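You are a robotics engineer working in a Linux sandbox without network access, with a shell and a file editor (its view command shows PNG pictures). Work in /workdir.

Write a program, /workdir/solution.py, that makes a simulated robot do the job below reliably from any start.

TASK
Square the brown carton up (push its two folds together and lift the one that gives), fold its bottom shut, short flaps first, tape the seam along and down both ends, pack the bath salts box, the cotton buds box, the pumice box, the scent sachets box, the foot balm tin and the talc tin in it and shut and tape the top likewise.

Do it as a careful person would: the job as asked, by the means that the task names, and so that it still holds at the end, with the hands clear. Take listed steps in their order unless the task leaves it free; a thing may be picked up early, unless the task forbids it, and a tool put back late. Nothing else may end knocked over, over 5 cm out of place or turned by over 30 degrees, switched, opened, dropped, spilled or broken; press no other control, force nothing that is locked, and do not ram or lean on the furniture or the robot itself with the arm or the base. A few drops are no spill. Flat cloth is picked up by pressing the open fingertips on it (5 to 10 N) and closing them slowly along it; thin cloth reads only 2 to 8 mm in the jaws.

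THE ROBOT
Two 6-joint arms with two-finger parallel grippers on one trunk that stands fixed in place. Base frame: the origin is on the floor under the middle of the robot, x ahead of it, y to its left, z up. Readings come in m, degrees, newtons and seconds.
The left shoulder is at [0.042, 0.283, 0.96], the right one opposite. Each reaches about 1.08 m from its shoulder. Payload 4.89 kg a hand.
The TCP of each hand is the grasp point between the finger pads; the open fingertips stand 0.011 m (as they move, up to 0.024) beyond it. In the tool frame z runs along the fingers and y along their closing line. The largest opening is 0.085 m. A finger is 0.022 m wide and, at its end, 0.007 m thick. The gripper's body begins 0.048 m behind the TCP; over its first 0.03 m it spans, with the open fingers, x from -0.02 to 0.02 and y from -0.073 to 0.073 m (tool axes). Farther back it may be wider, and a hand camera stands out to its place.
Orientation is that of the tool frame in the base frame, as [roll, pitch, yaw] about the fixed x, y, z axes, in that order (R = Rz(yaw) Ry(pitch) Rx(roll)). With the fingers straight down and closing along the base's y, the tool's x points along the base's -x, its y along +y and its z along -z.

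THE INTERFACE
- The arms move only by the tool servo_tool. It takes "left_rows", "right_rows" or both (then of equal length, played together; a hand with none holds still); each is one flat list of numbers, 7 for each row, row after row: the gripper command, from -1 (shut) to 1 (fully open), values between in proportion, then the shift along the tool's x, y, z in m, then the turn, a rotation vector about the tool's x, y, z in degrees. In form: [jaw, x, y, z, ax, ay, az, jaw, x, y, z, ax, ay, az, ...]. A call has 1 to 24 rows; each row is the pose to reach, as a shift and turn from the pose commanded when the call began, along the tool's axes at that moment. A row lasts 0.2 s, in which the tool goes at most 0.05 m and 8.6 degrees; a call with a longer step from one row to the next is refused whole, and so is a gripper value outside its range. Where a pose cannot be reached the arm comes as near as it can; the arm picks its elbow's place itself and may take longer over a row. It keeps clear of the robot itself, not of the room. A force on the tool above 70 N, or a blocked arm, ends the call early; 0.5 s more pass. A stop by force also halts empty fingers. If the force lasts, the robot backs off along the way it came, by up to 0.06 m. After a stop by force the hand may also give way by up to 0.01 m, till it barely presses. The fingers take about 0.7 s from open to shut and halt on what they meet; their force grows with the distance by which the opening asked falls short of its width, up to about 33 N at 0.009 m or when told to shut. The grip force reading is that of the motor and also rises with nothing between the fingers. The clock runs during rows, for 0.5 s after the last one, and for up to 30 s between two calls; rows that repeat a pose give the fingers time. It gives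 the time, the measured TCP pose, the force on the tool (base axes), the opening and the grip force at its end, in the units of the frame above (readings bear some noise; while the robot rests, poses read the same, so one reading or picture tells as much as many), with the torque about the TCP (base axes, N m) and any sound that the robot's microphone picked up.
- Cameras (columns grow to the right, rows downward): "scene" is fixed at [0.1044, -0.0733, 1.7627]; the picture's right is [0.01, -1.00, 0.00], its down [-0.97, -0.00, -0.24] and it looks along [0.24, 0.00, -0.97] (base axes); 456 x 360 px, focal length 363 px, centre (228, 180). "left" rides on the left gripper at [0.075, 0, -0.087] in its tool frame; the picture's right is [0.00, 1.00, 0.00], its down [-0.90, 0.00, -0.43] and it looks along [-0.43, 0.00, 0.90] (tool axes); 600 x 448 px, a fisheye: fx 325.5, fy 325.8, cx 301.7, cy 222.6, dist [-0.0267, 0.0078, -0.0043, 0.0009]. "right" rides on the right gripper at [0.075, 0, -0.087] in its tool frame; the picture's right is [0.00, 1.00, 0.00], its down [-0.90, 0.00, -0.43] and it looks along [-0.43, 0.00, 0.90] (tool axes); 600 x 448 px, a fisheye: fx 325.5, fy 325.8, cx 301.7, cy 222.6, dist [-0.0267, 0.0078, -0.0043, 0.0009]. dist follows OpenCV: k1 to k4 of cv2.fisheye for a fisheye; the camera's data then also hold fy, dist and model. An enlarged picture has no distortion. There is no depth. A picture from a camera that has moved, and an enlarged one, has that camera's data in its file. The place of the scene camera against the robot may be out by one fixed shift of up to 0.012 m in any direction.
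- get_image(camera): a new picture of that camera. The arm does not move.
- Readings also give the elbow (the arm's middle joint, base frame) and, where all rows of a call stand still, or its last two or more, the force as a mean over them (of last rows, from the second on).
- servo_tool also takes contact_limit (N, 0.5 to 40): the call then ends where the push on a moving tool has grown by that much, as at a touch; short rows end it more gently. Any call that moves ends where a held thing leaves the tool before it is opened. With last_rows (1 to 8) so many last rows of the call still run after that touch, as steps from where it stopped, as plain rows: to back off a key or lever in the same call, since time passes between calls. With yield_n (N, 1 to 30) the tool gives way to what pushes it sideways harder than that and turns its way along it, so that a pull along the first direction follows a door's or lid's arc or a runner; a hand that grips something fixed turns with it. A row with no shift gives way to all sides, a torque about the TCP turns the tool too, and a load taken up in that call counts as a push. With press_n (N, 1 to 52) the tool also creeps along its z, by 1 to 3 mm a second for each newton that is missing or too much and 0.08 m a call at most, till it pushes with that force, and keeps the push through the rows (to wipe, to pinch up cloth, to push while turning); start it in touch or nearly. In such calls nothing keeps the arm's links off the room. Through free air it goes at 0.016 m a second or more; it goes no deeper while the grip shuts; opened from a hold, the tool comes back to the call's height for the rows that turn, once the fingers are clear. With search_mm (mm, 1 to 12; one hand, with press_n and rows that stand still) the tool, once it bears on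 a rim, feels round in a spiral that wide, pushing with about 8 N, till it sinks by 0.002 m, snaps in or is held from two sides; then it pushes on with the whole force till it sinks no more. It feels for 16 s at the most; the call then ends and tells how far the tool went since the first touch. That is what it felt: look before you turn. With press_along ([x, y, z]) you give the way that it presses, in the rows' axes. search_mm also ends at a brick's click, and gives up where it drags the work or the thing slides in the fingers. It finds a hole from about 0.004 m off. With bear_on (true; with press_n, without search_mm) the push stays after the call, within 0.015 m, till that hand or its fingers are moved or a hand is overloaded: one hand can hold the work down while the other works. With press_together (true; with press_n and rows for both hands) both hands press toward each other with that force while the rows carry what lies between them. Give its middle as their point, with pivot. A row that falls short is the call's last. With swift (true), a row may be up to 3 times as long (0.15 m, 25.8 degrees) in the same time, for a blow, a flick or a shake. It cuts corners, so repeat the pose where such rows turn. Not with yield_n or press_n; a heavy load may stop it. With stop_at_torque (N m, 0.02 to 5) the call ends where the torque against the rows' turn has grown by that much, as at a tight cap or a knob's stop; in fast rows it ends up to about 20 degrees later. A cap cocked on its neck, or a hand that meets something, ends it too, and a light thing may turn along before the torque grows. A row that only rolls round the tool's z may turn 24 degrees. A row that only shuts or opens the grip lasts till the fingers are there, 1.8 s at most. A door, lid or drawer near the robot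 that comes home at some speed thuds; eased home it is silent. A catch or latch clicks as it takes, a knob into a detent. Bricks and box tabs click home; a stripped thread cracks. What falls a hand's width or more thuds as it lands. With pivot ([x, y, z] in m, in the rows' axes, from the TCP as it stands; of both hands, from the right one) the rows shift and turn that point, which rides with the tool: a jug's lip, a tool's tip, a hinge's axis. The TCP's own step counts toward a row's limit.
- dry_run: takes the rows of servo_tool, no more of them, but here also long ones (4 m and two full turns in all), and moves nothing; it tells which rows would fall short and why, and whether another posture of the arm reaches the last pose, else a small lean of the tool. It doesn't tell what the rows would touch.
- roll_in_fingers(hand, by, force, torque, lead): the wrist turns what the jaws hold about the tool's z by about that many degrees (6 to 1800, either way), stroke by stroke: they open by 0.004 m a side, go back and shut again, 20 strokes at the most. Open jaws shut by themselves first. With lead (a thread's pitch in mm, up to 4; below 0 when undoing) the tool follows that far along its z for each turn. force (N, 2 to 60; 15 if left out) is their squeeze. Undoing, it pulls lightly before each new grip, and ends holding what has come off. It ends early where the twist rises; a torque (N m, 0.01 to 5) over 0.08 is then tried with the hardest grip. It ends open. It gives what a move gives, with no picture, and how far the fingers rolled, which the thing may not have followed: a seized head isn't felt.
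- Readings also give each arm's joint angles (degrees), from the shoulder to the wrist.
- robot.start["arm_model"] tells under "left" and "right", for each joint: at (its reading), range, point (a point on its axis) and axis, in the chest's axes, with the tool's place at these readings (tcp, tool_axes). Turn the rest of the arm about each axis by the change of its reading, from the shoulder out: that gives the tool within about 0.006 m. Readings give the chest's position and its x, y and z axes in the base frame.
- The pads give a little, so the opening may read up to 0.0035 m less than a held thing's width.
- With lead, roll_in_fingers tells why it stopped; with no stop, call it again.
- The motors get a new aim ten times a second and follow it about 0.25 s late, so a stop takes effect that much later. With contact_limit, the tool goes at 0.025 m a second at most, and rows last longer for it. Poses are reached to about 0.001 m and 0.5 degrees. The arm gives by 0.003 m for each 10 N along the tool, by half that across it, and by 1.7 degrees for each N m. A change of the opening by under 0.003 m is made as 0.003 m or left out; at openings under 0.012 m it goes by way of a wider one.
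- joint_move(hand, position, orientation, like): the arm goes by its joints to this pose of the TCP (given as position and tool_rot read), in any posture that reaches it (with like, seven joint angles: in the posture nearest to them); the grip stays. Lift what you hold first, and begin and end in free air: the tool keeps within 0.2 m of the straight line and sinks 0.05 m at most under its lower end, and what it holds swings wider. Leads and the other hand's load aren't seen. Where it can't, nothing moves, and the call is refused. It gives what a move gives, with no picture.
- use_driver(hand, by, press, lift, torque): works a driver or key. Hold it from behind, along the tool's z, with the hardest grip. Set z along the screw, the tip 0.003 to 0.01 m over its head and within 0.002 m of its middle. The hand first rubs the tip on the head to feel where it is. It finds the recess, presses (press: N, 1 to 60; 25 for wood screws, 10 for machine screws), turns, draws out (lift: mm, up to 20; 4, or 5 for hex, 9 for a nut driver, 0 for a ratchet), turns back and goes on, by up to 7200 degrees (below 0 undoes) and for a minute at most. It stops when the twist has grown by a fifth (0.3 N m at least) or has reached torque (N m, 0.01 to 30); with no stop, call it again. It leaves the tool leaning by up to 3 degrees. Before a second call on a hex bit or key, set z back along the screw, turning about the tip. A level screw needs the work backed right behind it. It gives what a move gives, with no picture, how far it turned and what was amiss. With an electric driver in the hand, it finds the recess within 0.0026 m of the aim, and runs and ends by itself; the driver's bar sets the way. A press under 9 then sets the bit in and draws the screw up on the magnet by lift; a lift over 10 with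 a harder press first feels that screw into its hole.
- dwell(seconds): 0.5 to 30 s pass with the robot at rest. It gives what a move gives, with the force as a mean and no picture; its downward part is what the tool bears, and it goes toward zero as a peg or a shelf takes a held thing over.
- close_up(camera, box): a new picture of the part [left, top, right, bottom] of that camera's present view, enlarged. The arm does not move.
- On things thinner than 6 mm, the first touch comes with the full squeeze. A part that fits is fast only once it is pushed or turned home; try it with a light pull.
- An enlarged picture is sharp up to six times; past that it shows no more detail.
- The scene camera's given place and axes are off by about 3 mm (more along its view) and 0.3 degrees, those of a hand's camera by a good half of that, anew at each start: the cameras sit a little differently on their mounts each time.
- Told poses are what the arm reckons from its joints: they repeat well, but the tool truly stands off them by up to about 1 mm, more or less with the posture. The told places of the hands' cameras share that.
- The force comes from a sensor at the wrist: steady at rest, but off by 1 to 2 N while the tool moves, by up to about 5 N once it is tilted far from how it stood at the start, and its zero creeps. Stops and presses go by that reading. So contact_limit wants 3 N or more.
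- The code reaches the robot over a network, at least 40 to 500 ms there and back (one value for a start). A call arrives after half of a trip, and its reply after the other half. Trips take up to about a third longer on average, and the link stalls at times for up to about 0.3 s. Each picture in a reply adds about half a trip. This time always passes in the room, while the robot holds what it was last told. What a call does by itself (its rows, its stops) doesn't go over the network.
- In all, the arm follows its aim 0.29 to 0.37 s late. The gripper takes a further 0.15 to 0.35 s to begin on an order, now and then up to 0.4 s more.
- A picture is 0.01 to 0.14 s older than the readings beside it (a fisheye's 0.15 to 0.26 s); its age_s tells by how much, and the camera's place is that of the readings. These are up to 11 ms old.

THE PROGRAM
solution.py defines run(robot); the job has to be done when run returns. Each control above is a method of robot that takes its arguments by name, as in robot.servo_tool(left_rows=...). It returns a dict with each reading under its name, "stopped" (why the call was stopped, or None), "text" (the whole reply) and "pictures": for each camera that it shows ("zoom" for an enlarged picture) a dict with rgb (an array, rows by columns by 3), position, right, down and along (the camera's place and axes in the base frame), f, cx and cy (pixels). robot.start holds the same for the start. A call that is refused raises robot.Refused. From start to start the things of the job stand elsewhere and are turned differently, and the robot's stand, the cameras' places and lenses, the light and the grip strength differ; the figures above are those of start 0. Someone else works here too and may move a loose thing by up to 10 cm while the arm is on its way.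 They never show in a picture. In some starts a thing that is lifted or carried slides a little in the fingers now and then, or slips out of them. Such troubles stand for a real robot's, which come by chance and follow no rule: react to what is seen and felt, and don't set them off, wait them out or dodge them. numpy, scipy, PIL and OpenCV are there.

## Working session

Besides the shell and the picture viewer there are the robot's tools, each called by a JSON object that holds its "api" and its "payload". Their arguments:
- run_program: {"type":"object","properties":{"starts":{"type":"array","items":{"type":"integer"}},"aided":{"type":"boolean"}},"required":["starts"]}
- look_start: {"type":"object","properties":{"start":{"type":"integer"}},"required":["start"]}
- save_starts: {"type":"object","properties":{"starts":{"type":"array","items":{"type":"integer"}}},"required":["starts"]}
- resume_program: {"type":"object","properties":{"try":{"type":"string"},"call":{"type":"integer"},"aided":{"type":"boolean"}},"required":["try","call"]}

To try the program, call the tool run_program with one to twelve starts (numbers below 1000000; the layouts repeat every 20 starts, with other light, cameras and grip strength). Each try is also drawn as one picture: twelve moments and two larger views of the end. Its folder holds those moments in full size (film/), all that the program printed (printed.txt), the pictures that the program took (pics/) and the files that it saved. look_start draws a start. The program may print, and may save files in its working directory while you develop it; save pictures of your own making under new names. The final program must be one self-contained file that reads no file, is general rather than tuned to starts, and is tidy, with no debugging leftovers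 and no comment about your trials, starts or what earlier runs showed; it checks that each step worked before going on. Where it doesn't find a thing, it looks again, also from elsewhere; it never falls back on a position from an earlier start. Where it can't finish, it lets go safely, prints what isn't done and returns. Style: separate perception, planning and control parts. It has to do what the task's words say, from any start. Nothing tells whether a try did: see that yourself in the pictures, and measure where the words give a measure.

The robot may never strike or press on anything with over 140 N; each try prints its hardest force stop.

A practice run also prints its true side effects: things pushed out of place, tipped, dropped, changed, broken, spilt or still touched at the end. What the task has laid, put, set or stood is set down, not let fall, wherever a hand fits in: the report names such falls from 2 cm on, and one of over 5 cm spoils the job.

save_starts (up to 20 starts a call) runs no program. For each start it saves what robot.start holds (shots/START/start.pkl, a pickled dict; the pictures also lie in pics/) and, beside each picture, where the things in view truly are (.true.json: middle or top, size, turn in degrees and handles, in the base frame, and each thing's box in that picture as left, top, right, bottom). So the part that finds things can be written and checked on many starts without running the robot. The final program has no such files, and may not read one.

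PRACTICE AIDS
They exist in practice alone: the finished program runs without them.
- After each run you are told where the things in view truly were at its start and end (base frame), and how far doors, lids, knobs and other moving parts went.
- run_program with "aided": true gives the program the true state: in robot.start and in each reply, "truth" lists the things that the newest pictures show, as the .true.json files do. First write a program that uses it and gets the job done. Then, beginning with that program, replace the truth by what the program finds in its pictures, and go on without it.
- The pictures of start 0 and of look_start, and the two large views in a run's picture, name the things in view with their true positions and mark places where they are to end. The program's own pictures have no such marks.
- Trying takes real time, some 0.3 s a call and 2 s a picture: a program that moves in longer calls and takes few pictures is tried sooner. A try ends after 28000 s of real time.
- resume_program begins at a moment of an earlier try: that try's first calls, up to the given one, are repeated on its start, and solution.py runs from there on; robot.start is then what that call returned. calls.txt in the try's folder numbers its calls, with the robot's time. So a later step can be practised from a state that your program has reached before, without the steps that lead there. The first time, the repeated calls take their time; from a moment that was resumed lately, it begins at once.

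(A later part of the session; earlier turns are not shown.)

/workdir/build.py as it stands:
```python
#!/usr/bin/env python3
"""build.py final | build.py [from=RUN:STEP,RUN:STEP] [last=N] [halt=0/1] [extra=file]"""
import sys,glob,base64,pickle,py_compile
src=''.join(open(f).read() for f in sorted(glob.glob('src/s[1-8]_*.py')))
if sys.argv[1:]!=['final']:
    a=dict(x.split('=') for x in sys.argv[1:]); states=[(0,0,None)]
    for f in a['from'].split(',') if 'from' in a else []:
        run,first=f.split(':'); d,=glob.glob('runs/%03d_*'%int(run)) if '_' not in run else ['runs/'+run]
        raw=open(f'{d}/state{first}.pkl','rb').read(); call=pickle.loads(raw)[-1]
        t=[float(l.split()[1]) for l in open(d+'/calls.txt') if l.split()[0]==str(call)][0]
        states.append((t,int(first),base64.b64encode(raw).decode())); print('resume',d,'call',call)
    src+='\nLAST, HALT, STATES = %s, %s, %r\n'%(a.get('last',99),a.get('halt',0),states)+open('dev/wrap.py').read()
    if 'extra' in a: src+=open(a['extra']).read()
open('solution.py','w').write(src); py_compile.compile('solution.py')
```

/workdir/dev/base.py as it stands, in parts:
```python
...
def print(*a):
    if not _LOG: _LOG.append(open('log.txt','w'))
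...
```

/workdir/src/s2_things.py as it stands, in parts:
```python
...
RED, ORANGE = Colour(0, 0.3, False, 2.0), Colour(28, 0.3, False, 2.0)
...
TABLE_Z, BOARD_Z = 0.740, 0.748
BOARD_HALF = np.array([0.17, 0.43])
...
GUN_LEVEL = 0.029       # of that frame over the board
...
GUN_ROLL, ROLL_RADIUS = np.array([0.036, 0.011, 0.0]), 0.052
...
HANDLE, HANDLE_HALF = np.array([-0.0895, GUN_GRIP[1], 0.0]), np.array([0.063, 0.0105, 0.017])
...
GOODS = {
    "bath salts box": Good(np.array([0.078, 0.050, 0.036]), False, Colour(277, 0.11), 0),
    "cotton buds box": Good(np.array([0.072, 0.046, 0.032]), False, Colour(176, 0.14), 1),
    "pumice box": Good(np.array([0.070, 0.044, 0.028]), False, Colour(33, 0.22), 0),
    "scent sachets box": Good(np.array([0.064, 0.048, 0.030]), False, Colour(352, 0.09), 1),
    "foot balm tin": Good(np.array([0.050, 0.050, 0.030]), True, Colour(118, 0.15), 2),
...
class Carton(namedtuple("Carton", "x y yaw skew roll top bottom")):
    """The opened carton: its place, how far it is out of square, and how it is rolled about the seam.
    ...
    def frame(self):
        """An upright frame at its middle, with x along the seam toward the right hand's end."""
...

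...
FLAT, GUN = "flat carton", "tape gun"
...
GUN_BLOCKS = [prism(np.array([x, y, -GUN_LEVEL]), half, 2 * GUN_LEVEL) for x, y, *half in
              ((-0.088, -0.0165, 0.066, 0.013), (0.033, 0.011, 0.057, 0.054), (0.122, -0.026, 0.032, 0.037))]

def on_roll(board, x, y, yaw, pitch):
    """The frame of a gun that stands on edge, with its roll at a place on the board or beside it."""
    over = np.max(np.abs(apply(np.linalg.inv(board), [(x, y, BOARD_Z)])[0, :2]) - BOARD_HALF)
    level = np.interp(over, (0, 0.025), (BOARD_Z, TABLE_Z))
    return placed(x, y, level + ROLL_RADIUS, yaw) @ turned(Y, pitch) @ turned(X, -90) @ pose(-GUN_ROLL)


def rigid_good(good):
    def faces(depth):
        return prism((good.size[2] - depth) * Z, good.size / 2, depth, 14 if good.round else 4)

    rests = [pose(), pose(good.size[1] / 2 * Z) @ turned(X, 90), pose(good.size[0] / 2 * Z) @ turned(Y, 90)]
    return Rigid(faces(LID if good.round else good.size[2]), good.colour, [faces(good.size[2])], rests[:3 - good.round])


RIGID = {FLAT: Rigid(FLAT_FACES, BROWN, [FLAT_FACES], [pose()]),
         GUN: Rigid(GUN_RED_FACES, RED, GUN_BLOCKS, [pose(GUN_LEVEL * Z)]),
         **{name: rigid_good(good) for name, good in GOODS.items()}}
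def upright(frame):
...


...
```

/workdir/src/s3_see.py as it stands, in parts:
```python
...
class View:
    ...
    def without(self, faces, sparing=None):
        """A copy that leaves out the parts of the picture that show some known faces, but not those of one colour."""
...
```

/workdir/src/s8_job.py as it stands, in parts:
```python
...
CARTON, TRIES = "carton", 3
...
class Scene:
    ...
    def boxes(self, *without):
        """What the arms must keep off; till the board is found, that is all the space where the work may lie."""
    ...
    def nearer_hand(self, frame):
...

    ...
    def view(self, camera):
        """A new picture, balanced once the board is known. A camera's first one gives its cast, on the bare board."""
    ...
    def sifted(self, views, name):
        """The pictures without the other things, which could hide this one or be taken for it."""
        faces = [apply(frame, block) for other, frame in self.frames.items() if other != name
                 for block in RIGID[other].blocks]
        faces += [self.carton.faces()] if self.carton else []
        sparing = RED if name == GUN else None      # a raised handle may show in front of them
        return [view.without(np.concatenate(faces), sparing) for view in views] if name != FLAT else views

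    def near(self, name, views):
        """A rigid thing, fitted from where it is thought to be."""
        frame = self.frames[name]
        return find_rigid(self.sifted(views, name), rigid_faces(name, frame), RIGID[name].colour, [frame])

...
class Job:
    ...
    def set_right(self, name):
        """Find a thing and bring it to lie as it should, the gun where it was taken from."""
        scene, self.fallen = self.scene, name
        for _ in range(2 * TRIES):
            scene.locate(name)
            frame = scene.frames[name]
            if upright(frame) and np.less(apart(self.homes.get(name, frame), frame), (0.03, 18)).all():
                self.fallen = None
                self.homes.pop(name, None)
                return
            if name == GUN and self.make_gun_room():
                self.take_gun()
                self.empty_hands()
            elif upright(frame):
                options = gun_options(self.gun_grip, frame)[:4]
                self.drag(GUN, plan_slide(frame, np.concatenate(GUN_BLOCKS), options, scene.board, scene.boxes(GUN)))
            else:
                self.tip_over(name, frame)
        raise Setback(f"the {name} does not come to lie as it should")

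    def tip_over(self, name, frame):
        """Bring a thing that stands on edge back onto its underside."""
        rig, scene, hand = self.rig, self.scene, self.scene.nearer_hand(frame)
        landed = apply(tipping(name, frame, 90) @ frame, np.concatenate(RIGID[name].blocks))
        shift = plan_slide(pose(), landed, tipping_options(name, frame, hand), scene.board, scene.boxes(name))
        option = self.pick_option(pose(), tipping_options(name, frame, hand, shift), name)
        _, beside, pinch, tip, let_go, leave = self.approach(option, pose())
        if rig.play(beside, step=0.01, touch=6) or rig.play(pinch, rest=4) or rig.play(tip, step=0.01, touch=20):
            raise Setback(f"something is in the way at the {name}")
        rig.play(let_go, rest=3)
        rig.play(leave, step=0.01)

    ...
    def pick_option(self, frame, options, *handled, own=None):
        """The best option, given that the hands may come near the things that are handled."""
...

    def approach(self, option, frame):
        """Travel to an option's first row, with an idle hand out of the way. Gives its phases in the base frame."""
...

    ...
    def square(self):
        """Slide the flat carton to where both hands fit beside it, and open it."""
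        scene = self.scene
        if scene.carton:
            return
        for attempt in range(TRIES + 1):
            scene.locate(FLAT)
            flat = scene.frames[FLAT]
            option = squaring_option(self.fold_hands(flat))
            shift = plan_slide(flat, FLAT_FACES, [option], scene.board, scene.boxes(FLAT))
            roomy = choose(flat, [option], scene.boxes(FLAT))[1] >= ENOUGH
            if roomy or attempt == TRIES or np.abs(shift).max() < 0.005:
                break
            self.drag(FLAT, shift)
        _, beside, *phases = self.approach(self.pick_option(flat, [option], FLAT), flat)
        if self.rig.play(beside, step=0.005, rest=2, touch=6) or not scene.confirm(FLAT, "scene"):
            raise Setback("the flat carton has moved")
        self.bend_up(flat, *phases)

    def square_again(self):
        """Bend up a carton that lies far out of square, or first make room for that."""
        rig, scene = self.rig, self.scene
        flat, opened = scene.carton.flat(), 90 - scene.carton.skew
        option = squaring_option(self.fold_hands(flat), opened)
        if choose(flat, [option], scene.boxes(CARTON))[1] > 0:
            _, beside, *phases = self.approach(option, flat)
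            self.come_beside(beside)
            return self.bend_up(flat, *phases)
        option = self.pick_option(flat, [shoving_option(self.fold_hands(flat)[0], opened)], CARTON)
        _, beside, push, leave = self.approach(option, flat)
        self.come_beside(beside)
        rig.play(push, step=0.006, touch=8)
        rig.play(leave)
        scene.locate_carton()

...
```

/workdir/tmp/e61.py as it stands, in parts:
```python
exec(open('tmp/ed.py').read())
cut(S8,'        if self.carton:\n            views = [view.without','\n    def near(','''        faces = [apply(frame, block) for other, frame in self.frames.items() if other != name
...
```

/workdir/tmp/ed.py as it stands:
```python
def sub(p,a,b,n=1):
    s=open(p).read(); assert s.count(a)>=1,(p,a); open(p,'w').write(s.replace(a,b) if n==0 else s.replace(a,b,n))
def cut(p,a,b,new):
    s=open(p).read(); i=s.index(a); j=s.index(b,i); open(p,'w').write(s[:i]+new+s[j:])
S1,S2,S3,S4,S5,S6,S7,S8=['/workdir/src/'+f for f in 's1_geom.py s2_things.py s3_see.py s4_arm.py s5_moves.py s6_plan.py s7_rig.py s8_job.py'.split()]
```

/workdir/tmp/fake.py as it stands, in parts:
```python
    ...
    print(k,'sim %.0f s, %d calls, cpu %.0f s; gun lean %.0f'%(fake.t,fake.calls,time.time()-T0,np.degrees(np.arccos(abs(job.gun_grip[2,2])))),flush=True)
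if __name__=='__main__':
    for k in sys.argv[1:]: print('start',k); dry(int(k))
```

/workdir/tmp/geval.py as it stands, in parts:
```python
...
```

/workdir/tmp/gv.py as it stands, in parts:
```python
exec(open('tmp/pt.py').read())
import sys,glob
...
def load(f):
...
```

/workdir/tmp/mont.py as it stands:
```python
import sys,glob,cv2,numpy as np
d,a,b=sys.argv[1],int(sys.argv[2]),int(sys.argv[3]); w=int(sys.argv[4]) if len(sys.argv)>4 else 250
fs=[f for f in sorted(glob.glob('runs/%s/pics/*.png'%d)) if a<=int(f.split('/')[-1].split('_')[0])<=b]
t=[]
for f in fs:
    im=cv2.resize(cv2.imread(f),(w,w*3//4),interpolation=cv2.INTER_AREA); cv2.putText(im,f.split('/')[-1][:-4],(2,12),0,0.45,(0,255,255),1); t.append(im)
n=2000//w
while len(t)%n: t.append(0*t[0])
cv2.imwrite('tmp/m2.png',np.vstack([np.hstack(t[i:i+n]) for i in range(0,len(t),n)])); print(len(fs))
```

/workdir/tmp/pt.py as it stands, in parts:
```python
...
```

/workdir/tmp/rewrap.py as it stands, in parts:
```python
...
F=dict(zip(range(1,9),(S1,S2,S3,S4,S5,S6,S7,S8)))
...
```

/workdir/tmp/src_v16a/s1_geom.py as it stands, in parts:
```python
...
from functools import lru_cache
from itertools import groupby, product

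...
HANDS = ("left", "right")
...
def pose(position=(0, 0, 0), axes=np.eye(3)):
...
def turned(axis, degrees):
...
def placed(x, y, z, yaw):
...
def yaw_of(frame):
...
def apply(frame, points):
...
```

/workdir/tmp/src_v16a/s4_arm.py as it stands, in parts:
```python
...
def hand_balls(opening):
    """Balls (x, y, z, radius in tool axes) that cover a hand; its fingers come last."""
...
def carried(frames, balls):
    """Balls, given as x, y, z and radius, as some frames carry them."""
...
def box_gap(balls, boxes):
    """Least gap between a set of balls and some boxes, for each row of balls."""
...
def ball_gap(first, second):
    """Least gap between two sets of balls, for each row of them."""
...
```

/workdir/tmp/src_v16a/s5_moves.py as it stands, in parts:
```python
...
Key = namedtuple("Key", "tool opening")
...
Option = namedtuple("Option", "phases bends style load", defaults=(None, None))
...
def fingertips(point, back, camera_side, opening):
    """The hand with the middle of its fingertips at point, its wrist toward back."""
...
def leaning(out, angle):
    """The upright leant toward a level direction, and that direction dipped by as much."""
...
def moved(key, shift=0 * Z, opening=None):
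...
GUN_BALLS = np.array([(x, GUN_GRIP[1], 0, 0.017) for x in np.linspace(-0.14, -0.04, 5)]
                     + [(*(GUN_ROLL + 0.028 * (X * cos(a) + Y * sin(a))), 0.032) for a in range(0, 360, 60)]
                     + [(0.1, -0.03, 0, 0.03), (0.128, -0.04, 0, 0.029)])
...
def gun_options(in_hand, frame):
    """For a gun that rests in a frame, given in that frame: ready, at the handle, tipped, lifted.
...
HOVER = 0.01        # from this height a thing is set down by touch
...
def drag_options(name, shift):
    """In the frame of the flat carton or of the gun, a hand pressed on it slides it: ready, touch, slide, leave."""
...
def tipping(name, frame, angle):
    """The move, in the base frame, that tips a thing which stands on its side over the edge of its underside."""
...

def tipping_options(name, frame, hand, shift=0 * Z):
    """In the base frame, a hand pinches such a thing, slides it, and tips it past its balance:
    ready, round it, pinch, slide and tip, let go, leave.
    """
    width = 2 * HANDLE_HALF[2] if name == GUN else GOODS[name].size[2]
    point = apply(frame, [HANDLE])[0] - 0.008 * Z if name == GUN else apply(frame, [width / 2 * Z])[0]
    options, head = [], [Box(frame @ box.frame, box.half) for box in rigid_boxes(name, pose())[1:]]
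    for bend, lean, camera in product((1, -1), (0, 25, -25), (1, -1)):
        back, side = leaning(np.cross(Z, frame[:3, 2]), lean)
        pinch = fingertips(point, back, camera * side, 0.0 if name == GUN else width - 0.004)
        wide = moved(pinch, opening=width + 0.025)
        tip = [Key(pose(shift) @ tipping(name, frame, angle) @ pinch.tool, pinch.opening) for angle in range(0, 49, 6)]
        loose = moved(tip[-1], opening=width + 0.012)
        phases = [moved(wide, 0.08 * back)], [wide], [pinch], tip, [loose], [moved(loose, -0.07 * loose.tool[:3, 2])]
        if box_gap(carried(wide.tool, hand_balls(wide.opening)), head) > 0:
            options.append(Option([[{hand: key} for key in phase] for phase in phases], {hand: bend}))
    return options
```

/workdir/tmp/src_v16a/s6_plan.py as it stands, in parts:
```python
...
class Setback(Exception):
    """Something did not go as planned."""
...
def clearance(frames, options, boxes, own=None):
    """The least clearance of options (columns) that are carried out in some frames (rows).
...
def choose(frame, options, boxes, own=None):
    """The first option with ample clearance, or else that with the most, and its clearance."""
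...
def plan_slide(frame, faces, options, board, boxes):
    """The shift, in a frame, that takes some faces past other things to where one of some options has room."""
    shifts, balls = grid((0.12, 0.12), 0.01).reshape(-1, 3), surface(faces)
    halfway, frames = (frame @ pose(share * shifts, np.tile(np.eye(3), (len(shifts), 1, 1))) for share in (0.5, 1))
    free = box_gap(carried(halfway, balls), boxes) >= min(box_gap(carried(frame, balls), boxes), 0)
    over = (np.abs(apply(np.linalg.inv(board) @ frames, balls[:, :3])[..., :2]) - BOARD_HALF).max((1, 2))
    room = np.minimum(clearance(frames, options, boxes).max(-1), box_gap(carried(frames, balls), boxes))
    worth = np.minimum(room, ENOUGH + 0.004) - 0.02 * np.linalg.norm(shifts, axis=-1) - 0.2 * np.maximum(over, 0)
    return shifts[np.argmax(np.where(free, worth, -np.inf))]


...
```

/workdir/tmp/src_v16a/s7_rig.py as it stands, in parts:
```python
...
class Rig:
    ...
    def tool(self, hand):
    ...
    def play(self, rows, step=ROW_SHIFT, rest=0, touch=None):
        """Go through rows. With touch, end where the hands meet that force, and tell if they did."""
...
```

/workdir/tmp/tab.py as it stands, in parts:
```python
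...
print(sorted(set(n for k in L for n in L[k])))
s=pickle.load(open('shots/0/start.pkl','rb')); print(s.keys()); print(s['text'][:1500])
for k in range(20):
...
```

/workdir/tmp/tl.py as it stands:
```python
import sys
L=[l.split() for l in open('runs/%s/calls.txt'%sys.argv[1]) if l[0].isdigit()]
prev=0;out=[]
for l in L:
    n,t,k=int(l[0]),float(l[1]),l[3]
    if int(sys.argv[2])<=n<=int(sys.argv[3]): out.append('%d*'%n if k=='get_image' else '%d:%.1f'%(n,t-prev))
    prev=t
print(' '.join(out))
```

```bash
cd /workdir; cat > tmp/e62.py <<'E'
exec(open('tmp/ed.py').read())
cut(S8,'        faces = [apply(frame, block) for other, frame in self.frames.items() if other != name\n','\n    def near(','''        if self.carton:     # the gun's handle may rise in front of it
            views = [view.without(self.carton.faces(), RED if name == GUN else None) for view in views]
        faces = [apply(frame, block) for other, frame in self.frames.items() if other != name
                 for block in RIGID[other].blocks]
        return [view.without(np.concatenate(faces)) for view in views] if faces and name != FLAT else views
''')
E
python3 tmp/e62.py; cp -r src tmp/src_v16b
cat > tmp/gmc.py <<'E'
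"""Monte Carlo: can set_right bring a fallen gun home? kinematics only."""
exec(open('tmp/pt.py').read())
import sys,glob,os,traceback
if os.environ.get('VAR'): exec(open(os.environ['VAR']).read())
STATES=[f for f in sorted(glob.glob('runs/05[5-9]*/state6.pkl')+glob.glob('runs/06[0-2]*/state6.pkl')+glob.glob('runs/05[5-9]*/state17.pkl')+glob.glob('runs/06[0-2]*/state17.pkl'))]
class R:
    start=pickle.load(open('shots/0/start.pkl','rb'))
    class Refused(Exception): pass
def setup(i):
    rng=np.random.default_rng(i); f=STATES[rng.integers(len(STATES))]
    board,frames,c,_,g,packed,_=pickle.load(open(f,'rb')); job=Job(R); sc=job.scene
    sc.board,sc.frames,sc.carton,job.packed=board,dict(frames),Carton(*c),packed; job.gun_grip=g[0]; sc.places=g[3]; job.homes=dict(g[2]) or {GUN:frames[GUN]}
    home=job.homes[GUN]; del sc.frames[GUN]
    for _ in range(1000):
        p=apply(board,[(rng.uniform(-0.17,0.19),rng.uniform(0.05,0.43),0)])[0]; yaw=yaw_of(home)+rng.normal(10,40); k=rng.random()
        fr=placed(p[0],p[1],BOARD_Z+GUN_LEVEL,yaw) if k<0.15 else on_roll(board,p[0],p[1],yaw,48.6 if k<0.55 else -21)
        balls=carried(fr,GUN_BALLS)
        if box_gap(balls,sc.boxes())>0: break
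    return f,job,fr
def sim(i,verbose=False):
    f,job,fr=setup(i); sc=job.scene; true=[fr]; story=[]; b=np.linalg.inv(sc.board)
    def desc(F): c=apply(b@F,[GUN_ROLL])[0]; return '(%.0f,%.0f y%.0f %s)'%(c[0]*1e3,c[1]*1e3,yaw_of(b@F),'flat' if upright(F) else 'up' if F[2,0]<-0.3 else 'down')
    def locate(n): sc.frames[GUN]=true[0]
    sc.locate=locate; sc.locate_carton=lambda:None; sc.frames[GUN]=fr
    def carry(end,styles): story.append('carry'); sc.carton=end
    job.carry=carry
    exec(open('tmp/gmc_acts.py').read(),globals()); patch(job,true,story,desc)
    t0=time.time()
    try: job.set_right(GUN); res='OK'
    except (Setback,ValueError) as e: res='FAIL %s @%s'%(e,[x.name for x in traceback.extract_tb(sys.exc_info()[2])][2:4])
    print(i,f[5:-4],'b%.2f'%sc.board[0,3],desc(fr),' '.join(story),res,'%.0fs'%(time.time()-t0),flush=True)
if __name__=='__main__':
    for i in eval(sys.argv[1]): sim(i)
E
cat > tmp/gmc_acts.py <<'E'
def patch(job,true,story,desc):
    sc=job.scene
    def take():
        o=job.pick_option(sc.frames[GUN],gun_options(job.gun_grip,sc.frames[GUN]),GUN); story.append('take'); true[0]=job.homes[GUN]
    job.take_gun=take
    def drag(name,shift):
        job.pick_option(true[0],drag_options(name,shift),name); true[0]=true[0]@pose(shift); story.append('drag'+desc(true[0]))
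    job.drag=drag
    def tip(name,frame):
        hand=sc.nearer_hand(frame)
        landed = apply(tipping(name, frame, 90) @ frame, np.concatenate(RIGID[name].blocks))
        shift = plan_slide(pose(), landed, tipping_options(name, frame, hand), sc.board, sc.boxes(name))
        job.pick_option(pose(), tipping_options(name, frame, hand, shift), name)
        true[0]=pose(shift)@tipping(name,frame,90)@frame; story.append('tip'+desc(true[0]))
    job.tip_over=tip
E
export OMP_NUM_THREADS=1 OPENBLAS_NUM_THREADS=1; (timeout 500 python3 tmp/gmc.py "range(0,50)" > tmp/o1.txt 2>&1 & timeout 500 python3 tmp/gmc.py "range(50,100)" > tmp/o2.txt 2>&1; wait); cat tmp/o1.txt tmp/o2.txt | grep -c OK; cat tmp/o1.txt tmp/o2.txt | grep -v " take OK" | cut -c1-220;  cat tmp/o1.txt tmp/o2.txt | grep -c tip;  cat tmp/o1.txt tmp/o2.txt | grep -c carry; cat tmp/o1.txt tmp/o2.txt | wc -l
```

```text
90
4 059_start86/state17 b0.66 (14,421 y34 down) tip(38,360 y13 flat) OK 2s
14 055_start67/state6 b0.81 (-40,317 y-110 down)  FAIL the arms have no room @['tip', 'pick_option'] 1s
24 056_start60/state6 b0.40 (-24,268 y0 down)  FAIL the arms have no room @['tip', 'pick_option'] 1s
30 055_start65/state17 b0.45 (-29,232 y22 down)  FAIL the arms have no room @['tip', 'pick_option'] 1s
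31 056_start78/state17 b0.44 (-146,306 y-31 down)  FAIL the arms have no room @['tip', 'pick_option'] 1s
33 060_start90/state17 b0.66 (35,395 y10 down) tip(48,315 y-11 flat) OK 2s
38 055_start71/state17 b0.50 (-80,324 y13 down) tip(29,305 y-8 flat) OK 1s
46 056_start76/state6 b0.56 (-142,154 y37 down)  FAIL the arms have no room @['tip', 'pick_option'] 2s
60 055_start68/state6 b0.45 (-160,71 y-42 down)  FAIL the arms have no room @['tip', 'pick_option'] 1s
65 055_start68/state6 b0.45 (-166,170 y19 down)  FAIL the arms have no room @['tip', 'pick_option'] 1s
78 059_start86/state6 b0.66 (72,373 y44 down)  FAIL the arms have no room @['tip', 'pick_option'] 2s
87 056_start80/state17 b0.40 (-102,255 y9 down)  FAIL the arms have no room @['tip', 'pick_option'] 1s
96 060_start10/state6 b0.66 (94,258 y-65 up)  FAIL the arms have no room @['tip', 'pick_option'] 2s
57
19
100
```

```bash
cd /workdir; cat > tmp/gwhy.py <<'E'
import sys; sys.argv=['x']; __name__='x'
exec(open('tmp/gmc.py').read())
for i in (14,24,30,31,46,60,65,78,87,96):
    f,job,fr=setup(i); sc=job.scene; b=np.linalg.inv(sc.board); sc.frames[GUN]=fr
    print(i,f[5:-4],'board',sc.board[:2,3],yaw_of(sc.board).round(),'roll',apply(b@fr,[GUN_ROLL])[0,:2],'yaw',yaw_of(b@fr).round(),'carton',(b@sc.carton.frame())[:2,3],yaw_of(b@sc.carton.frame()).round())
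    for hand in HANDS:
        ops=tipping_options(GUN,fr,hand)
        pin=[o._replace(phases=o.phases[:3]) for o in ops]
        print('   ',hand,len(ops),'pinch',(clearance([pose()],pin,sc.boxes(GUN))[0]*1e3).round(),'nocarton',(clearance([pose()],pin,sc.boxes(GUN,CARTON))[0].max()*1e3).round(),'tip',(clearance([pose()],ops,sc.boxes(GUN))[0].max()*1e3).round(),'nocarton',(clearance([pose()],ops,sc.boxes(GUN,CARTON))[0].max()*1e3).round())
E
python3 tmp/gwhy.py
```

```text
14 055_start67/state6 board [0.813 0.1  ] -45.0 roll [-0.04   0.317] yaw -110.0 carton [-0.058 -0.117] -90.0
    left 10 pinch [-180. -180. -180. -180. -180. -180. -180. -180. -180. -180.] nocarton -180.0 tip -180.0 nocarton -180.0
    right 10 pinch [-180. -180. -180. -180. -180. -180. -180. -180. -180. -180.] nocarton -180.0 tip -180.0 nocarton -180.0
24 056_start60/state6 board [0.402 0.092] 0.0 roll [-0.024  0.268] yaw 0.0 carton [-0.002  0.044] -111.0
    left 10 pinch [ -16.  -16. -180. -180.   19.   -2.   20. -180. -180.   -1.] nocarton 20.0 tip -4.0 nocarton 19.0
    right 10 pinch [ -35.  -35. -108. -108.   20. -180. -180. -180. -180. -180.] nocarton 20.0 tip -20.0 nocarton 5.0
30 055_start65/state17 board [0.453 0.189] -1.0 roll [-0.029  0.232] yaw 22.0 carton [0.03  0.045] -102.0
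    left 10 pinch [  -2.  -15. -180. -180.   25.  -15.   25.  -14.   -6.  -16.] nocarton 25.0 tip -2.0 nocarton 25.0
    right 10 pinch [  -4.   -4.  -88.  -88. -180. -180. -180. -180. -180. -180.] nocarton -4.0 tip -4.0 nocarton -4.0
31 056_start78/state17 board [0.442 0.038] -0.0 roll [-0.146  0.306] yaw -31.0 carton [0.034 0.039] -120.0
    left 10 pinch [-180. -180. -180. -180.   -5. -180. -180. -180. -180.  -14.] nocarton -5.0 tip -9.0 nocarton -9.0
    right 10 pinch [ -55.  -55.  -82.  -82.   -5. -180. -180. -180. -180. -180.] nocarton -5.0 tip -5.0 nocarton -5.0
46 056_start76/state6 board [0.556 0.195] 0.0 roll [-0.142  0.154] yaw 37.0 carton [-0.05  -0.075] -129.0
    left 10 pinch [10. 10. -1. -1. 25. 25. 25. 25. 25. -4.] nocarton 25.0 tip -1.0 nocarton 25.0
    right 10 pinch [   5.   17.  -23.  -23.   25. -180. -180.  -33.  -33. -180.] nocarton 25.0 tip -3.0 nocarton 25.0
60 055_start68/state6 board [0.454 0.194] -0.0 roll [-0.16   0.071] yaw -42.0 carton [0.034 0.037] -109.0
    left 10 pinch [ -19.  -19. -180. -180.   -8.  -43.  -43. -180. -180.   -8.] nocarton -8.0 tip -8.0 nocarton -8.0
    right 10 pinch [ -78.  -78.  -78.  -78.  -26. -180. -180. -180. -180. -180.] nocarton -26.0 tip -26.0 nocarton -26.0
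65 055_start68/state6 board [0.454 0.194] -0.0 roll [-0.166  0.17 ] yaw 19.0 carton [0.034 0.037] -109.0
    left 10 pinch [ -16.  -16. -180. -180.   -5.   -1.  -56. -180. -180.  -12.] nocarton -1.0 tip -5.0 nocarton -5.0
    right 10 pinch [ -89.  -89.  -85.  -81.  -36. -180. -180.  -27.  -27. -180.] nocarton -27.0 tip -27.0 nocarton -27.0
78 059_start86/state6 board [0.662 0.103] -46.0 roll [0.072 0.373] yaw 44.0 carton [-0.087 -0.036] -90.0
    left 10 pinch [  25.   -7.   21.   -7. -180. -180. -180.   -7.   16. -180.] nocarton 25.0 tip 20.0 nocarton 20.0
    right 10 pinch [-180. -180. -180. -180. -180. -180. -180. -180. -180. -180.] nocarton -180.0 tip -180.0 nocarton -180.0
87 056_start80/state17 board [0.403 0.095] -0.0 roll [-0.102  0.255] yaw 9.0 carton [0.028 0.044] -110.0
    left 10 pinch [ -17.  -17. -180. -180.   -1.  -56.  -53. -180. -180.   -4.] nocarton -1.0 tip -1.0 nocarton -1.0
    right 10 pinch [ -84.  -84.  -90.  -90.  -27. -180. -180. -180. -180. -180.] nocarton -27.0 tip -27.0 nocarton -27.0
96 060_start10/state6 board [0.664 0.093] -45.0 roll [0.094 0.258] yaw -65.0 carton [-0.084 -0.035] -85.0
    left 12 pinch [-180. -180. -180. -180.   16.   16. -180. -180. -180. -180. -180. -180.] nocarton 16.0 tip -1.0 nocarton 16.0
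    right 12 pinch [-180. -180. -180. -180. -180. -180. -180. -180. -180. -180. -180. -180.] nocarton -180.0 tip -180.0 nocarton -180.0
```

```bash
cd /workdir; python3 tmp/tl.py 061_start98 425 482; python3 tmp/mont.py 061_start98 500 560 250
```

```text
425:1.9 426:4.3 427* 428* 429* 430:1.8 431:5.7 432:2.9 433:1.1 434:2.5 435:1.9 436:2.7 437:5.1 438:4.9 439:3.1 440:3.5 441* 442* 443* 444:7.2 445:2.5 446:2.5 447:2.3 448* 449* 450:5.4 451:1.9 452* 453* 454* 455:7.6 456:2.5 457:3.9 458:5.4 459:4.3 460:2.7 461:2.7 462:3.3 463:2.5 464:3.0 465* 466* 467:5.4 468* 469:4.3 470* 471:5.0 472* 473:1.8 474:2.3 475:2.5 476* 477:4.4 478:1.9 479:4.8 480:2.7 481:3.6 482*
21
```

View /workdir/tmp/m2.png

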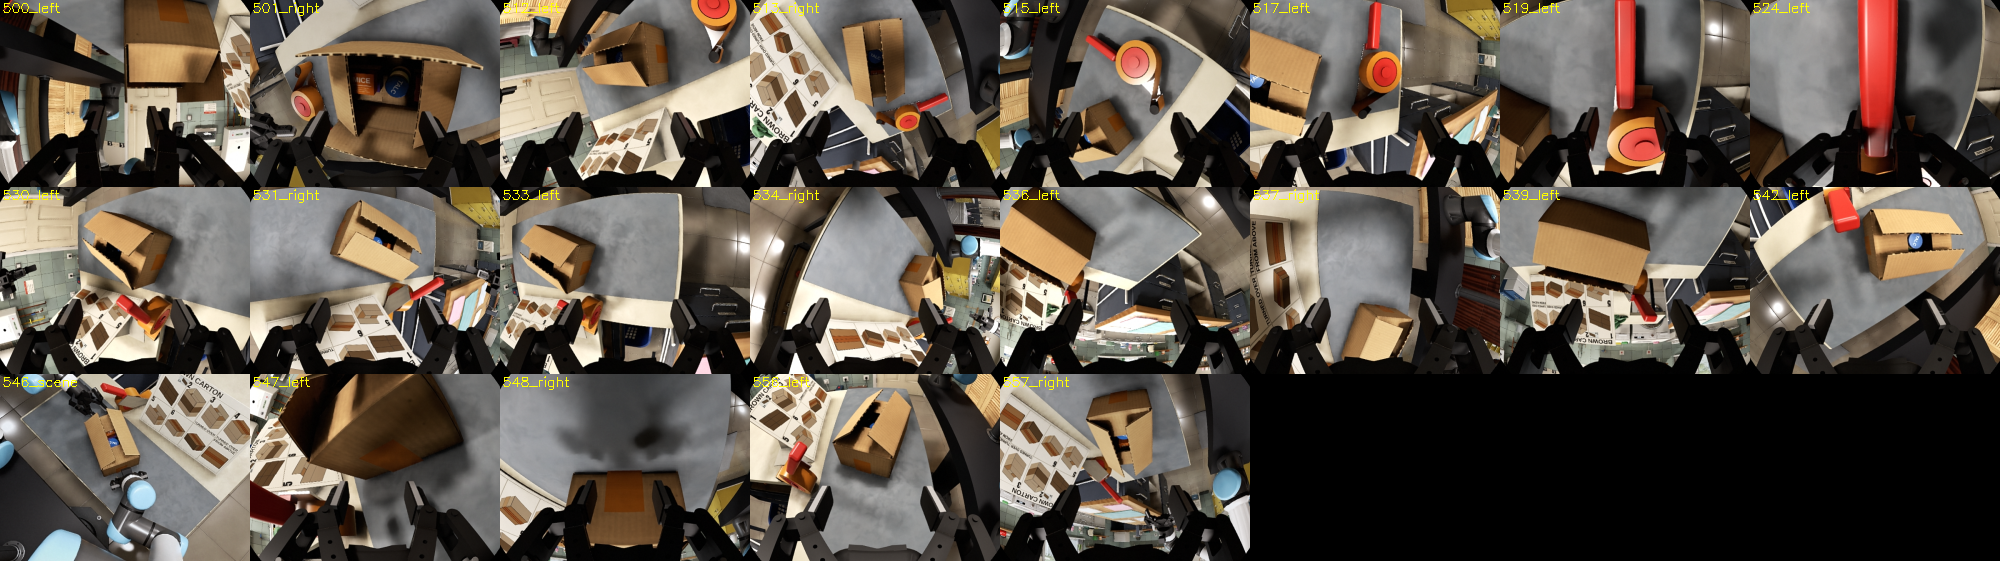

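```bash
cd /workdir; cat > tmp/e63.py <<'E'
exec(open('tmp/ed.py').read())
cut(S2,'def on_roll(','\n\ndef rigid_good','''def ground(board, x, y):
    """The height of what a thing stands on, on the board or beside it."""
    over = np.max(np.abs(apply(np.linalg.inv(board), [(x, y, BOARD_Z)])[0, :2]) - BOARD_HALF)
    return np.interp(over, (0, 0.025), (BOARD_Z, TABLE_Z))


def on_roll(board, x, y, yaw, pitch):
    """The frame of a gun that stands on edge, with its roll at a place."""
    return placed(x, y, ground(board, x, y) + ROLL_RADIUS, yaw) @ turned(Y, pitch) @ turned(X, -90) @ pose(-GUN_ROLL)
''')
s=open(S5).read(); s=s[:s.index('def tipping_options(')]+'''def pinches(name, frame):
    """The hand, open and shut, at each place where a thing that stands on its side can be pinched from above."""
    if name == GUN:
        roll, handle = apply(frame, [GUN_ROLL, HANDLE + 0.025 * X])
        places = [(roll + 0.015 * Z, 2 * GUN_LEVEL, 0.012), (handle - 0.008 * Z, 2 * HANDLE_HALF[2], 0.012)]
    else:
        places = [(apply(frame, [GOODS[name].size[2] / 2 * Z])[0], GOODS[name].size[2], 0.004)]
    for (point, width, squeeze), lean, camera in product(places, (0, 25, -25), (1, -1)):
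        back, side = leaning(np.cross(Z, frame[:3, 2]), lean)
        shut = fingertips(point, back, camera * side, width - squeeze)
        wide = moved(shut, opening=width + 0.025)
        if name != GUN or ball_gap(carried(wide.tool, hand_balls(wide.opening)), carried(frame, GUN_BALLS)) > 0:
            yield wide, shut


def tipping_options(name, frame, hand, end):
    """In the base frame, a hand pinches such a thing, lifts it over to stand at end, and tips it past its balance:
    ready, round it, pinch, carry, tip, let go, leave.
    """
    options = []
    for bend, (wide, shut) in product((1, -1), pinches(name, frame)):
        grip = np.linalg.inv(frame) @ shut.tool
        carry = [moved(Key(place @ grip, shut.opening), HOVER * Z) for place in (frame, end)]
        tip = [Key(tipping(name, end, angle) @ end @ grip, shut.opening) for angle in range(0, 49, 6)]
        loose = moved(tip[-1], opening=wide.opening - 0.013)
        ready, leave = (moved(key, -0.08 * key.tool[:3, 2]) for key in (wide, loose))
        phases = [ready], [wide], [shut], carry, tip, [loose], [leave]
        options.append(Option([[{hand: key} for key in phase] for phase in phases], {hand: bend}))
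    return options
'''; open(S5,'w').write(s)
sub(S6,'''    """The shift, in a frame, that takes some faces past other things to where one of some options has room."""
''','''    """The shift, in a frame, that takes some faces past other things to where an option has room, and its worth."""
''')
sub(S6,'''    return shifts[np.argmax(np.where(free, worth, -np.inf))]
''','''    best = np.argmax(np.where(free, worth, -np.inf))
    return shifts[best], worth[best]


def plan_tipping(name, frame, hand, board, boxes):
    """The option for tipping over a thing that stands on its side, at the best place nearby, and its clearance."""
    x, y, _ = apply(frame, [GUN_ROLL * (name == GUN)])[0]
    pinching = [option._replace(phases=option.phases[:3]) for option in tipping_options(name, frame, hand, frame)]
    able, plans = clearance([pose()], pinching, boxes)[0] > 0, []
    for yaw in (0, 40, -40, 80, -80):
        end = placed(x, y, BOARD_Z - ground(board, x, y), yaw) @ pose((-x, -y, 0)) @ frame
        landed = apply(tipping(name, end, 90) @ end, np.concatenate(RIGID[name].blocks))
        tips = [option._replace(phases=option.phases[4:]) for option in tipping_options(name, frame, hand, end)]
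        shift, worth = plan_slide(pose(), landed, list(compress(tips, able)), board, boxes)
        option, room = choose(pose(), tipping_options(name, frame, hand, pose(shift) @ end), boxes)
        plans.append((min(worth, room) - 0.00002 * abs(yaw) + (room > 0), option, room))
    return max(plans, key=lambda plan: plan[0])[1:]
''')
sub(S1,'from itertools import groupby, product','from itertools import compress, groupby, product')
sub(S8,'''                self.drag(GUN, plan_slide(frame, np.concatenate(GUN_BLOCKS), options, scene.board, scene.boxes(GUN)))
''','''                shift, _ = plan_slide(frame, np.concatenate(GUN_BLOCKS), options, scene.board, scene.boxes(GUN))
                self.drag(GUN, shift)
''')
sub(S8,'shift = plan_slide(flat,','shift, _ = plan_slide(flat,')
cut(S8,'        rig, scene, hand = self.rig, self.scene, self.scene.nearer_hand(frame)\n','        rig.play(let_go, rest=3)','''        rig, scene = self.rig, self.scene
        option, room = plan_tipping(name, frame, scene.nearer_hand(frame), scene.board, scene.boxes(name))
        if room <= 0:
            raise Setback(f"there is no room to lay the {name} down")
        _, beside, pinch, carry, tip, let_go, leave = self.approach(option, pose())
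        if rig.play(beside, step=0.01, touch=6) or rig.play(pinch, rest=4) or rig.play(carry + tip, 0.01, touch=20):
            raise Setback(f"something is in the way at the {name}")
''')
E
python3 tmp/e63.py; cat > tmp/gmc_acts.py <<'E'
def patch(job,true,story,desc):
    sc=job.scene
    def take():
        o=job.pick_option(sc.frames[GUN],gun_options(job.gun_grip,sc.frames[GUN]),GUN); story.append('take'); true[0]=job.homes[GUN]
    job.take_gun=take
    def drag(name,shift):
        job.pick_option(true[0],drag_options(name,shift),name); true[0]=true[0]@pose(shift); story.append('drag'+desc(true[0]))
    job.drag=drag
    def tip(name,frame):
        hand=sc.nearer_hand(frame)
        o,room=plan_tipping(name,frame,hand,sc.board,sc.boxes(name))
        if room<=0: raise Setback('no room to lay')
        end=o.phases[4][0][hand].tool@np.linalg.inv(o.phases[2][0][hand].tool)@frame
        true[0]=tipping(name,end,90)@end; story.append('tip%s%.0f'%('R' if o.phases[2][0][hand].opening>0.04 else 'H',room*1e3)+desc(true[0]))
    job.tip_over=tip
E
sed -i 's/rng.uniform(-0.17,0.19)/rng.uniform(-0.17,0.19 if i<100 else 0.26)/' tmp/gmc.py
export OMP_NUM_THREADS=1 OPENBLAS_NUM_THREADS=1; (timeout 560 python3 tmp/gmc.py "range(0,50)" > tmp/o1.txt 2>&1 & timeout 560 python3 tmp/gmc.py "range(50,100)" > tmp/o2.txt 2>&1; wait); cat tmp/o1.txt tmp/o2.txt | grep -c OK; cat tmp/o1.txt tmp/o2.txt | grep -v " take OK" | cut -c1-220;  cat tmp/o1.txt tmp/o2.txt | grep -c tipR; cat tmp/o1.txt tmp/o2.txt | grep -c tipH;  cat tmp/o1.txt tmp/o2.txt | wc -l; grep tip tmp/o1.txt | head -20
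```

```text
96
4 059_start86/state17 b0.66 (14,421 y34 down) tipH18(38,360 y13 flat) OK 6s
14 055_start67/state6 b0.81 (-40,317 y-110 down)  FAIL the hands do not fit there in any way @['tip', 'plan_tipping'] 0s
33 060_start90/state17 b0.66 (35,395 y10 down) tipH25(48,315 y-11 flat) OK 5s
69 055_start62/state6 b0.67 (20,379 y-32 up)  FAIL the hands do not fit there in any way @['tip', 'plan_tipping'] 0s
94 055_start62/state17 b0.67 (114,324 y15 up)  FAIL the hands do not fit there in any way @['tip', 'plan_tipping'] 0s
97 055_start67/state6 b0.81 (-14,247 y-32 up)  FAIL the hands do not fit there in any way @['tip', 'plan_tipping'] 1s
30
23
100
2 060_start75/state17 b0.45 (-63,359 y-90 down) tipR12(-53,239 y-111 flat) take OK 7s
4 059_start86/state17 b0.66 (14,421 y34 down) tipH18(38,360 y13 flat) OK 6s
6 056_start74/state6 b0.67 (-46,190 y2 down) tipH21(28,180 y-19 flat) take OK 14s
9 056_start63/state6 b0.46 (-67,279 y34 down) tipR24(11,257 y53 flat) carry take OK 8s
12 056_start80/state17 b0.40 (-87,305 y-45 down) tipR10(25,304 y-26 flat) take OK 3s
14 055_start67/state6 b0.81 (-40,317 y-110 down)  FAIL the hands do not fit there in any way @['tip', 'plan_tipping'] 0s
15 062_start102/state6 b0.67 (124,181 y-30 down) tipR25(40,161 y-91 flat) drag(-81,113 y-91 flat) take OK 10s
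17 059_start86/state6 b0.66 (-112,262 y-42 up) tipH16(-64,283 y86 flat) take OK 9s
18 060_start90/state17 b0.66 (88,157 y-36 down) tipH25(-33,236 y-97 flat) drag(-153,171 y-97 flat) take OK 4s
20 060_start90/state17 b0.66 (-8,293 y13 up) tipH13(-75,242 y62 flat) carry take OK 9s
21 055_start72/state6 b0.41 (48,320 y75 down) tipR22(41,239 y-26 flat) take OK 12s
24 056_start60/state6 b0.40 (-24,268 y0 down) tipR4(-24,295 y59 flat) carry take OK 9s
26 060_start75/state6 b0.45 (27,291 y-4 down) tipH16(22,290 y-25 flat) take OK 10s
27 055_start54/state17 b0.67 (-73,350 y-44 down) tipR25(-44,263 y-65 flat) take OK 8s
30 055_start65/state17 b0.45 (-29,232 y22 down) tipR9(2,263 y41 flat) carry take OK 8s
31 056_start78/state17 b0.44 (-146,306 y-31 down) tipR15(-102,240 y-92 flat) drag(-52,238 y-92 flat) take OK 4s
32 060_start82/state6 b0.67 (36,193 y34 down) carry tipR16(20,176 y-27 flat) take OK 9s
33 060_start90/state17 b0.66 (35,395 y10 down) tipH25(48,315 y-11 flat) OK 5s
36 056_start60/state6 b0.40 (-27,390 y-2 down) tipR13(23,326 y17 flat) take OK 7s
38 055_start71/state17 b0.50 (-80,324 y13 down) tipR20(-15,275 y32 flat) carry take OK 10s
```

```bash
cd /workdir; cat > tmp/e64.py <<'E'
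exec(open('tmp/ed.py').read())
cut(S5,'        roll, handle = apply(frame, [GUN_ROLL, HANDLE + 0.025 * X])','    else:\n        places','''        roll, *handle = apply(frame, [GUN_ROLL, HANDLE + 0.025 * X, HANDLE - 0.02 * X])
        places = [(roll + 0.015 * Z, 2 * GUN_LEVEL, 0.012)]
        places += [(point - 0.008 * Z, 2 * HANDLE_HALF[2], 0.012) for point in handle]
''')
sub(S5,'product(places, (0, 25, -25), (1, -1))','product(places, (0, 25, -25, 45, -45), (1, -1))')
E
python3 tmp/e64.py; export OMP_NUM_THREADS=1 OPENBLAS_NUM_THREADS=1; (timeout 560 python3 tmp/gmc.py "[14,69,94,97]+list(range(100,125))" > tmp/o1.txt 2>&1 & timeout 560 python3 tmp/gmc.py "range(125,155)" > tmp/o2.txt 2>&1; wait); cat tmp/o1.txt tmp/o2.txt | grep -c OK; cat tmp/o1.txt tmp/o2.txt | grep -v " take OK" | cut -c1-220;  cat tmp/o1.txt tmp/o2.txt | wc -l; head -4 tmp/o1.txt; ./build.py from=062_start96:6 last=6
```

```text
52
14 055_start67/state6 b0.81 (-40,317 y-110 down)  FAIL the hands do not fit there in any way @['tip', 'plan_tipping'] 1s
107 055_start65/state17 b0.45 (35,241 y79 up) tipR25(14,275 y128 flat) drag(14,275 y128 flat) drag(14,275 y128 flat) drag(14,275 y128 flat) drag(14,275 y128 flat) drag(14,275 y128 flat) FAIL the tape gun does not come to
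116 055_start70/state6 b0.67 (207,414 y-59 up)  FAIL the hands do not fit there in any way @['tip', 'plan_tipping'] 1s
124 060_start90/state17 b0.66 (168,418 y-39 down)  FAIL the hands do not fit there in any way @['tip', 'plan_tipping'] 0s
125 056_start74/state6 b0.67 (166,349 y-47 up)  FAIL the hands do not fit there in any way @['tip', 'plan_tipping'] 1s
149 055_start73/state17 b0.39 (-58,134 y48 up) tipH25(-24,205 y177 flat) drag(-99,108 y177 flat) drag(-69,107 y177 flat) drag(-69,107 y177 flat) drag(-79,107 y177 flat) drag(-69,107 y177 flat) FAIL the tape gun does not 
152 059_start82/state17 b0.67 (169,397 y-102 up) tipR7(119,291 y-93 flat) drag(106,232 y-93 flat) carry drag(106,232 y-93 flat) drag(106,232 y-93 flat) drag(106,232 y-93 flat) drag(106,232 y-93 flat) FAIL the tape gun do
59
14 055_start67/state6 b0.81 (-40,317 y-110 down)  FAIL the hands do not fit there in any way @['tip', 'plan_tipping'] 1s
69 055_start62/state6 b0.67 (20,379 y-32 up) tipH20(12,317 y17 flat) take OK 8s
94 055_start62/state17 b0.67 (114,324 y15 up) tipH25(30,244 y23 flat) carry take OK 13s
97 055_start67/state6 b0.81 (-14,247 y-32 up) tipH12(-3,195 y57 flat) take OK 8s
resume runs/062_start96 call 156
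```

{"api": "resume_program", "payload": {"try": "061_start96", "call": 149, "aided": true}}

```text
start 96: the program ran to its end; ended at 672 s after 90 calls; force stops 0; side effects: none; picture: runs/069_start96/film.png
truly, at the start (base frame, m): brown carton middle [0.545, 0.26, 0.75], turned -90.0 degrees; bath salts box middle [0.66, -0.175, 0.766], turned -90.0 degrees; brown carton inside top [0.5, 0.26, 0.826], turned -90.0 degrees; cotton buds box middle [0.685, -0.077, 0.764], turned -73.0 degrees; pumice box middle [0.56, -0.175, 0.762], turned -90.0 degrees; scent sachets box middle [0.588, -0.065, 0.763], turned -7.0 degrees; foot balm tin middle [0.459, -0.216, 0.763], turned -90.0 degrees; talc tin middle [0.506, -0.083, 0.767], turned -66.0 degrees; brown carton right wall middle [0.545, 0.075, 0.752], turned to 2.0 degrees (shut 90.0, open 0.0); red tape gun middle [0.557, 0.522, 0.777], turned -2.0 degrees; brown carton right top flap middle [0.63, 0.075, 0.752], turned to -0.0 degrees (shut 90.0, open 0.0); brown carton right bottom flap middle [0.46, 0.075, 0.752], turned to -0.0 degrees (shut 90.0, open 0.0); brown carton back wall middle [0.545, 0.11, 0.759], turned to 178.0 degrees (shut 90.0, open 0.0); brown carton back top flap middle [0.634, 0.11, 0.759], turned to 0.0 degrees (shut 90.0, open 0.0); brown carton back bottom flap middle [0.456, 0.11, 0.759], turned to 0.0 degrees (shut 90.0, open 0.0); brown carton left top flap middle [0.63, 0.295, 0.756], turned to 0.0 degrees (shut 90.0, open 0.0)
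truly, at the end (base frame, m): brown carton middle [0.412, 0.12, 0.874], turned -125.0 degrees; bath salts box middle [0.66, -0.175, 0.766], turned -90.0 degrees; brown carton inside top [0.475, 0.076, 0.919], turned -125.0 degrees; cotton buds box middle [0.685, -0.077, 0.764], turned -73.0 degrees; pumice box middle [0.56, -0.175, 0.762], turned -90.0 degrees; scent sachets box middle [0.588, -0.065, 0.763], turned -7.0 degrees; foot balm tin middle [0.459, -0.216, 0.763], turned -90.0 degrees; talc tin middle [0.506, -0.083, 0.767], turned -66.0 degrees; red tape gun middle [0.558, 0.523, 0.777], turned -2.0 degrees; brown carton left wall middle [0.538, 0.167, 0.874], turned to 88.4 degrees (shut 90.0, open 0.0); brown carton left bottom flap middle [0.515, 0.136, 0.921], turned to 89.9 degrees (shut 90.0, open 0.0)
truly, parts that move: brown carton right wall turns from 90 (shut) to 0 (open) degrees: 2 at the start, 2 to 88.4 on the way, 88.4 at the end; brown carton right top flap turns from 90 (shut) to 0 (open) degrees: -0 at the start, -0 to -0 on the way, 0 at the end; brown carton right bottom flap turns from 90 (shut) to 0 (open) degrees: -0 at the start, -0 to 90 on the way, 89.9 at the end; brown carton back wall turns from 90 (shut) to 0 (open) degrees: 178 at the start, 91.6 to 178 on the way, 91.6 at the end; brown carton back top flap turns from 90 (shut) to 0 (open) degrees: 0 at the start, 0 to 0.9 on the way, 0.9 at the end; brown carton back bottom flap turns from 90 (shut) to 0 (open) degrees: 0 at the start, 0 to 90.3 on the way, 90.2 at the end; brown carton left top flap turns from 90 (shut) to 0 (open) degrees: 0 at the start, 0 to 0 on the way, -0 at the end; brown carton left bottom flap turns from 90 (shut) to 0 (open) degrees: 90 at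 the start, 89.9 to 90 on the way, 89.9 at the end
```

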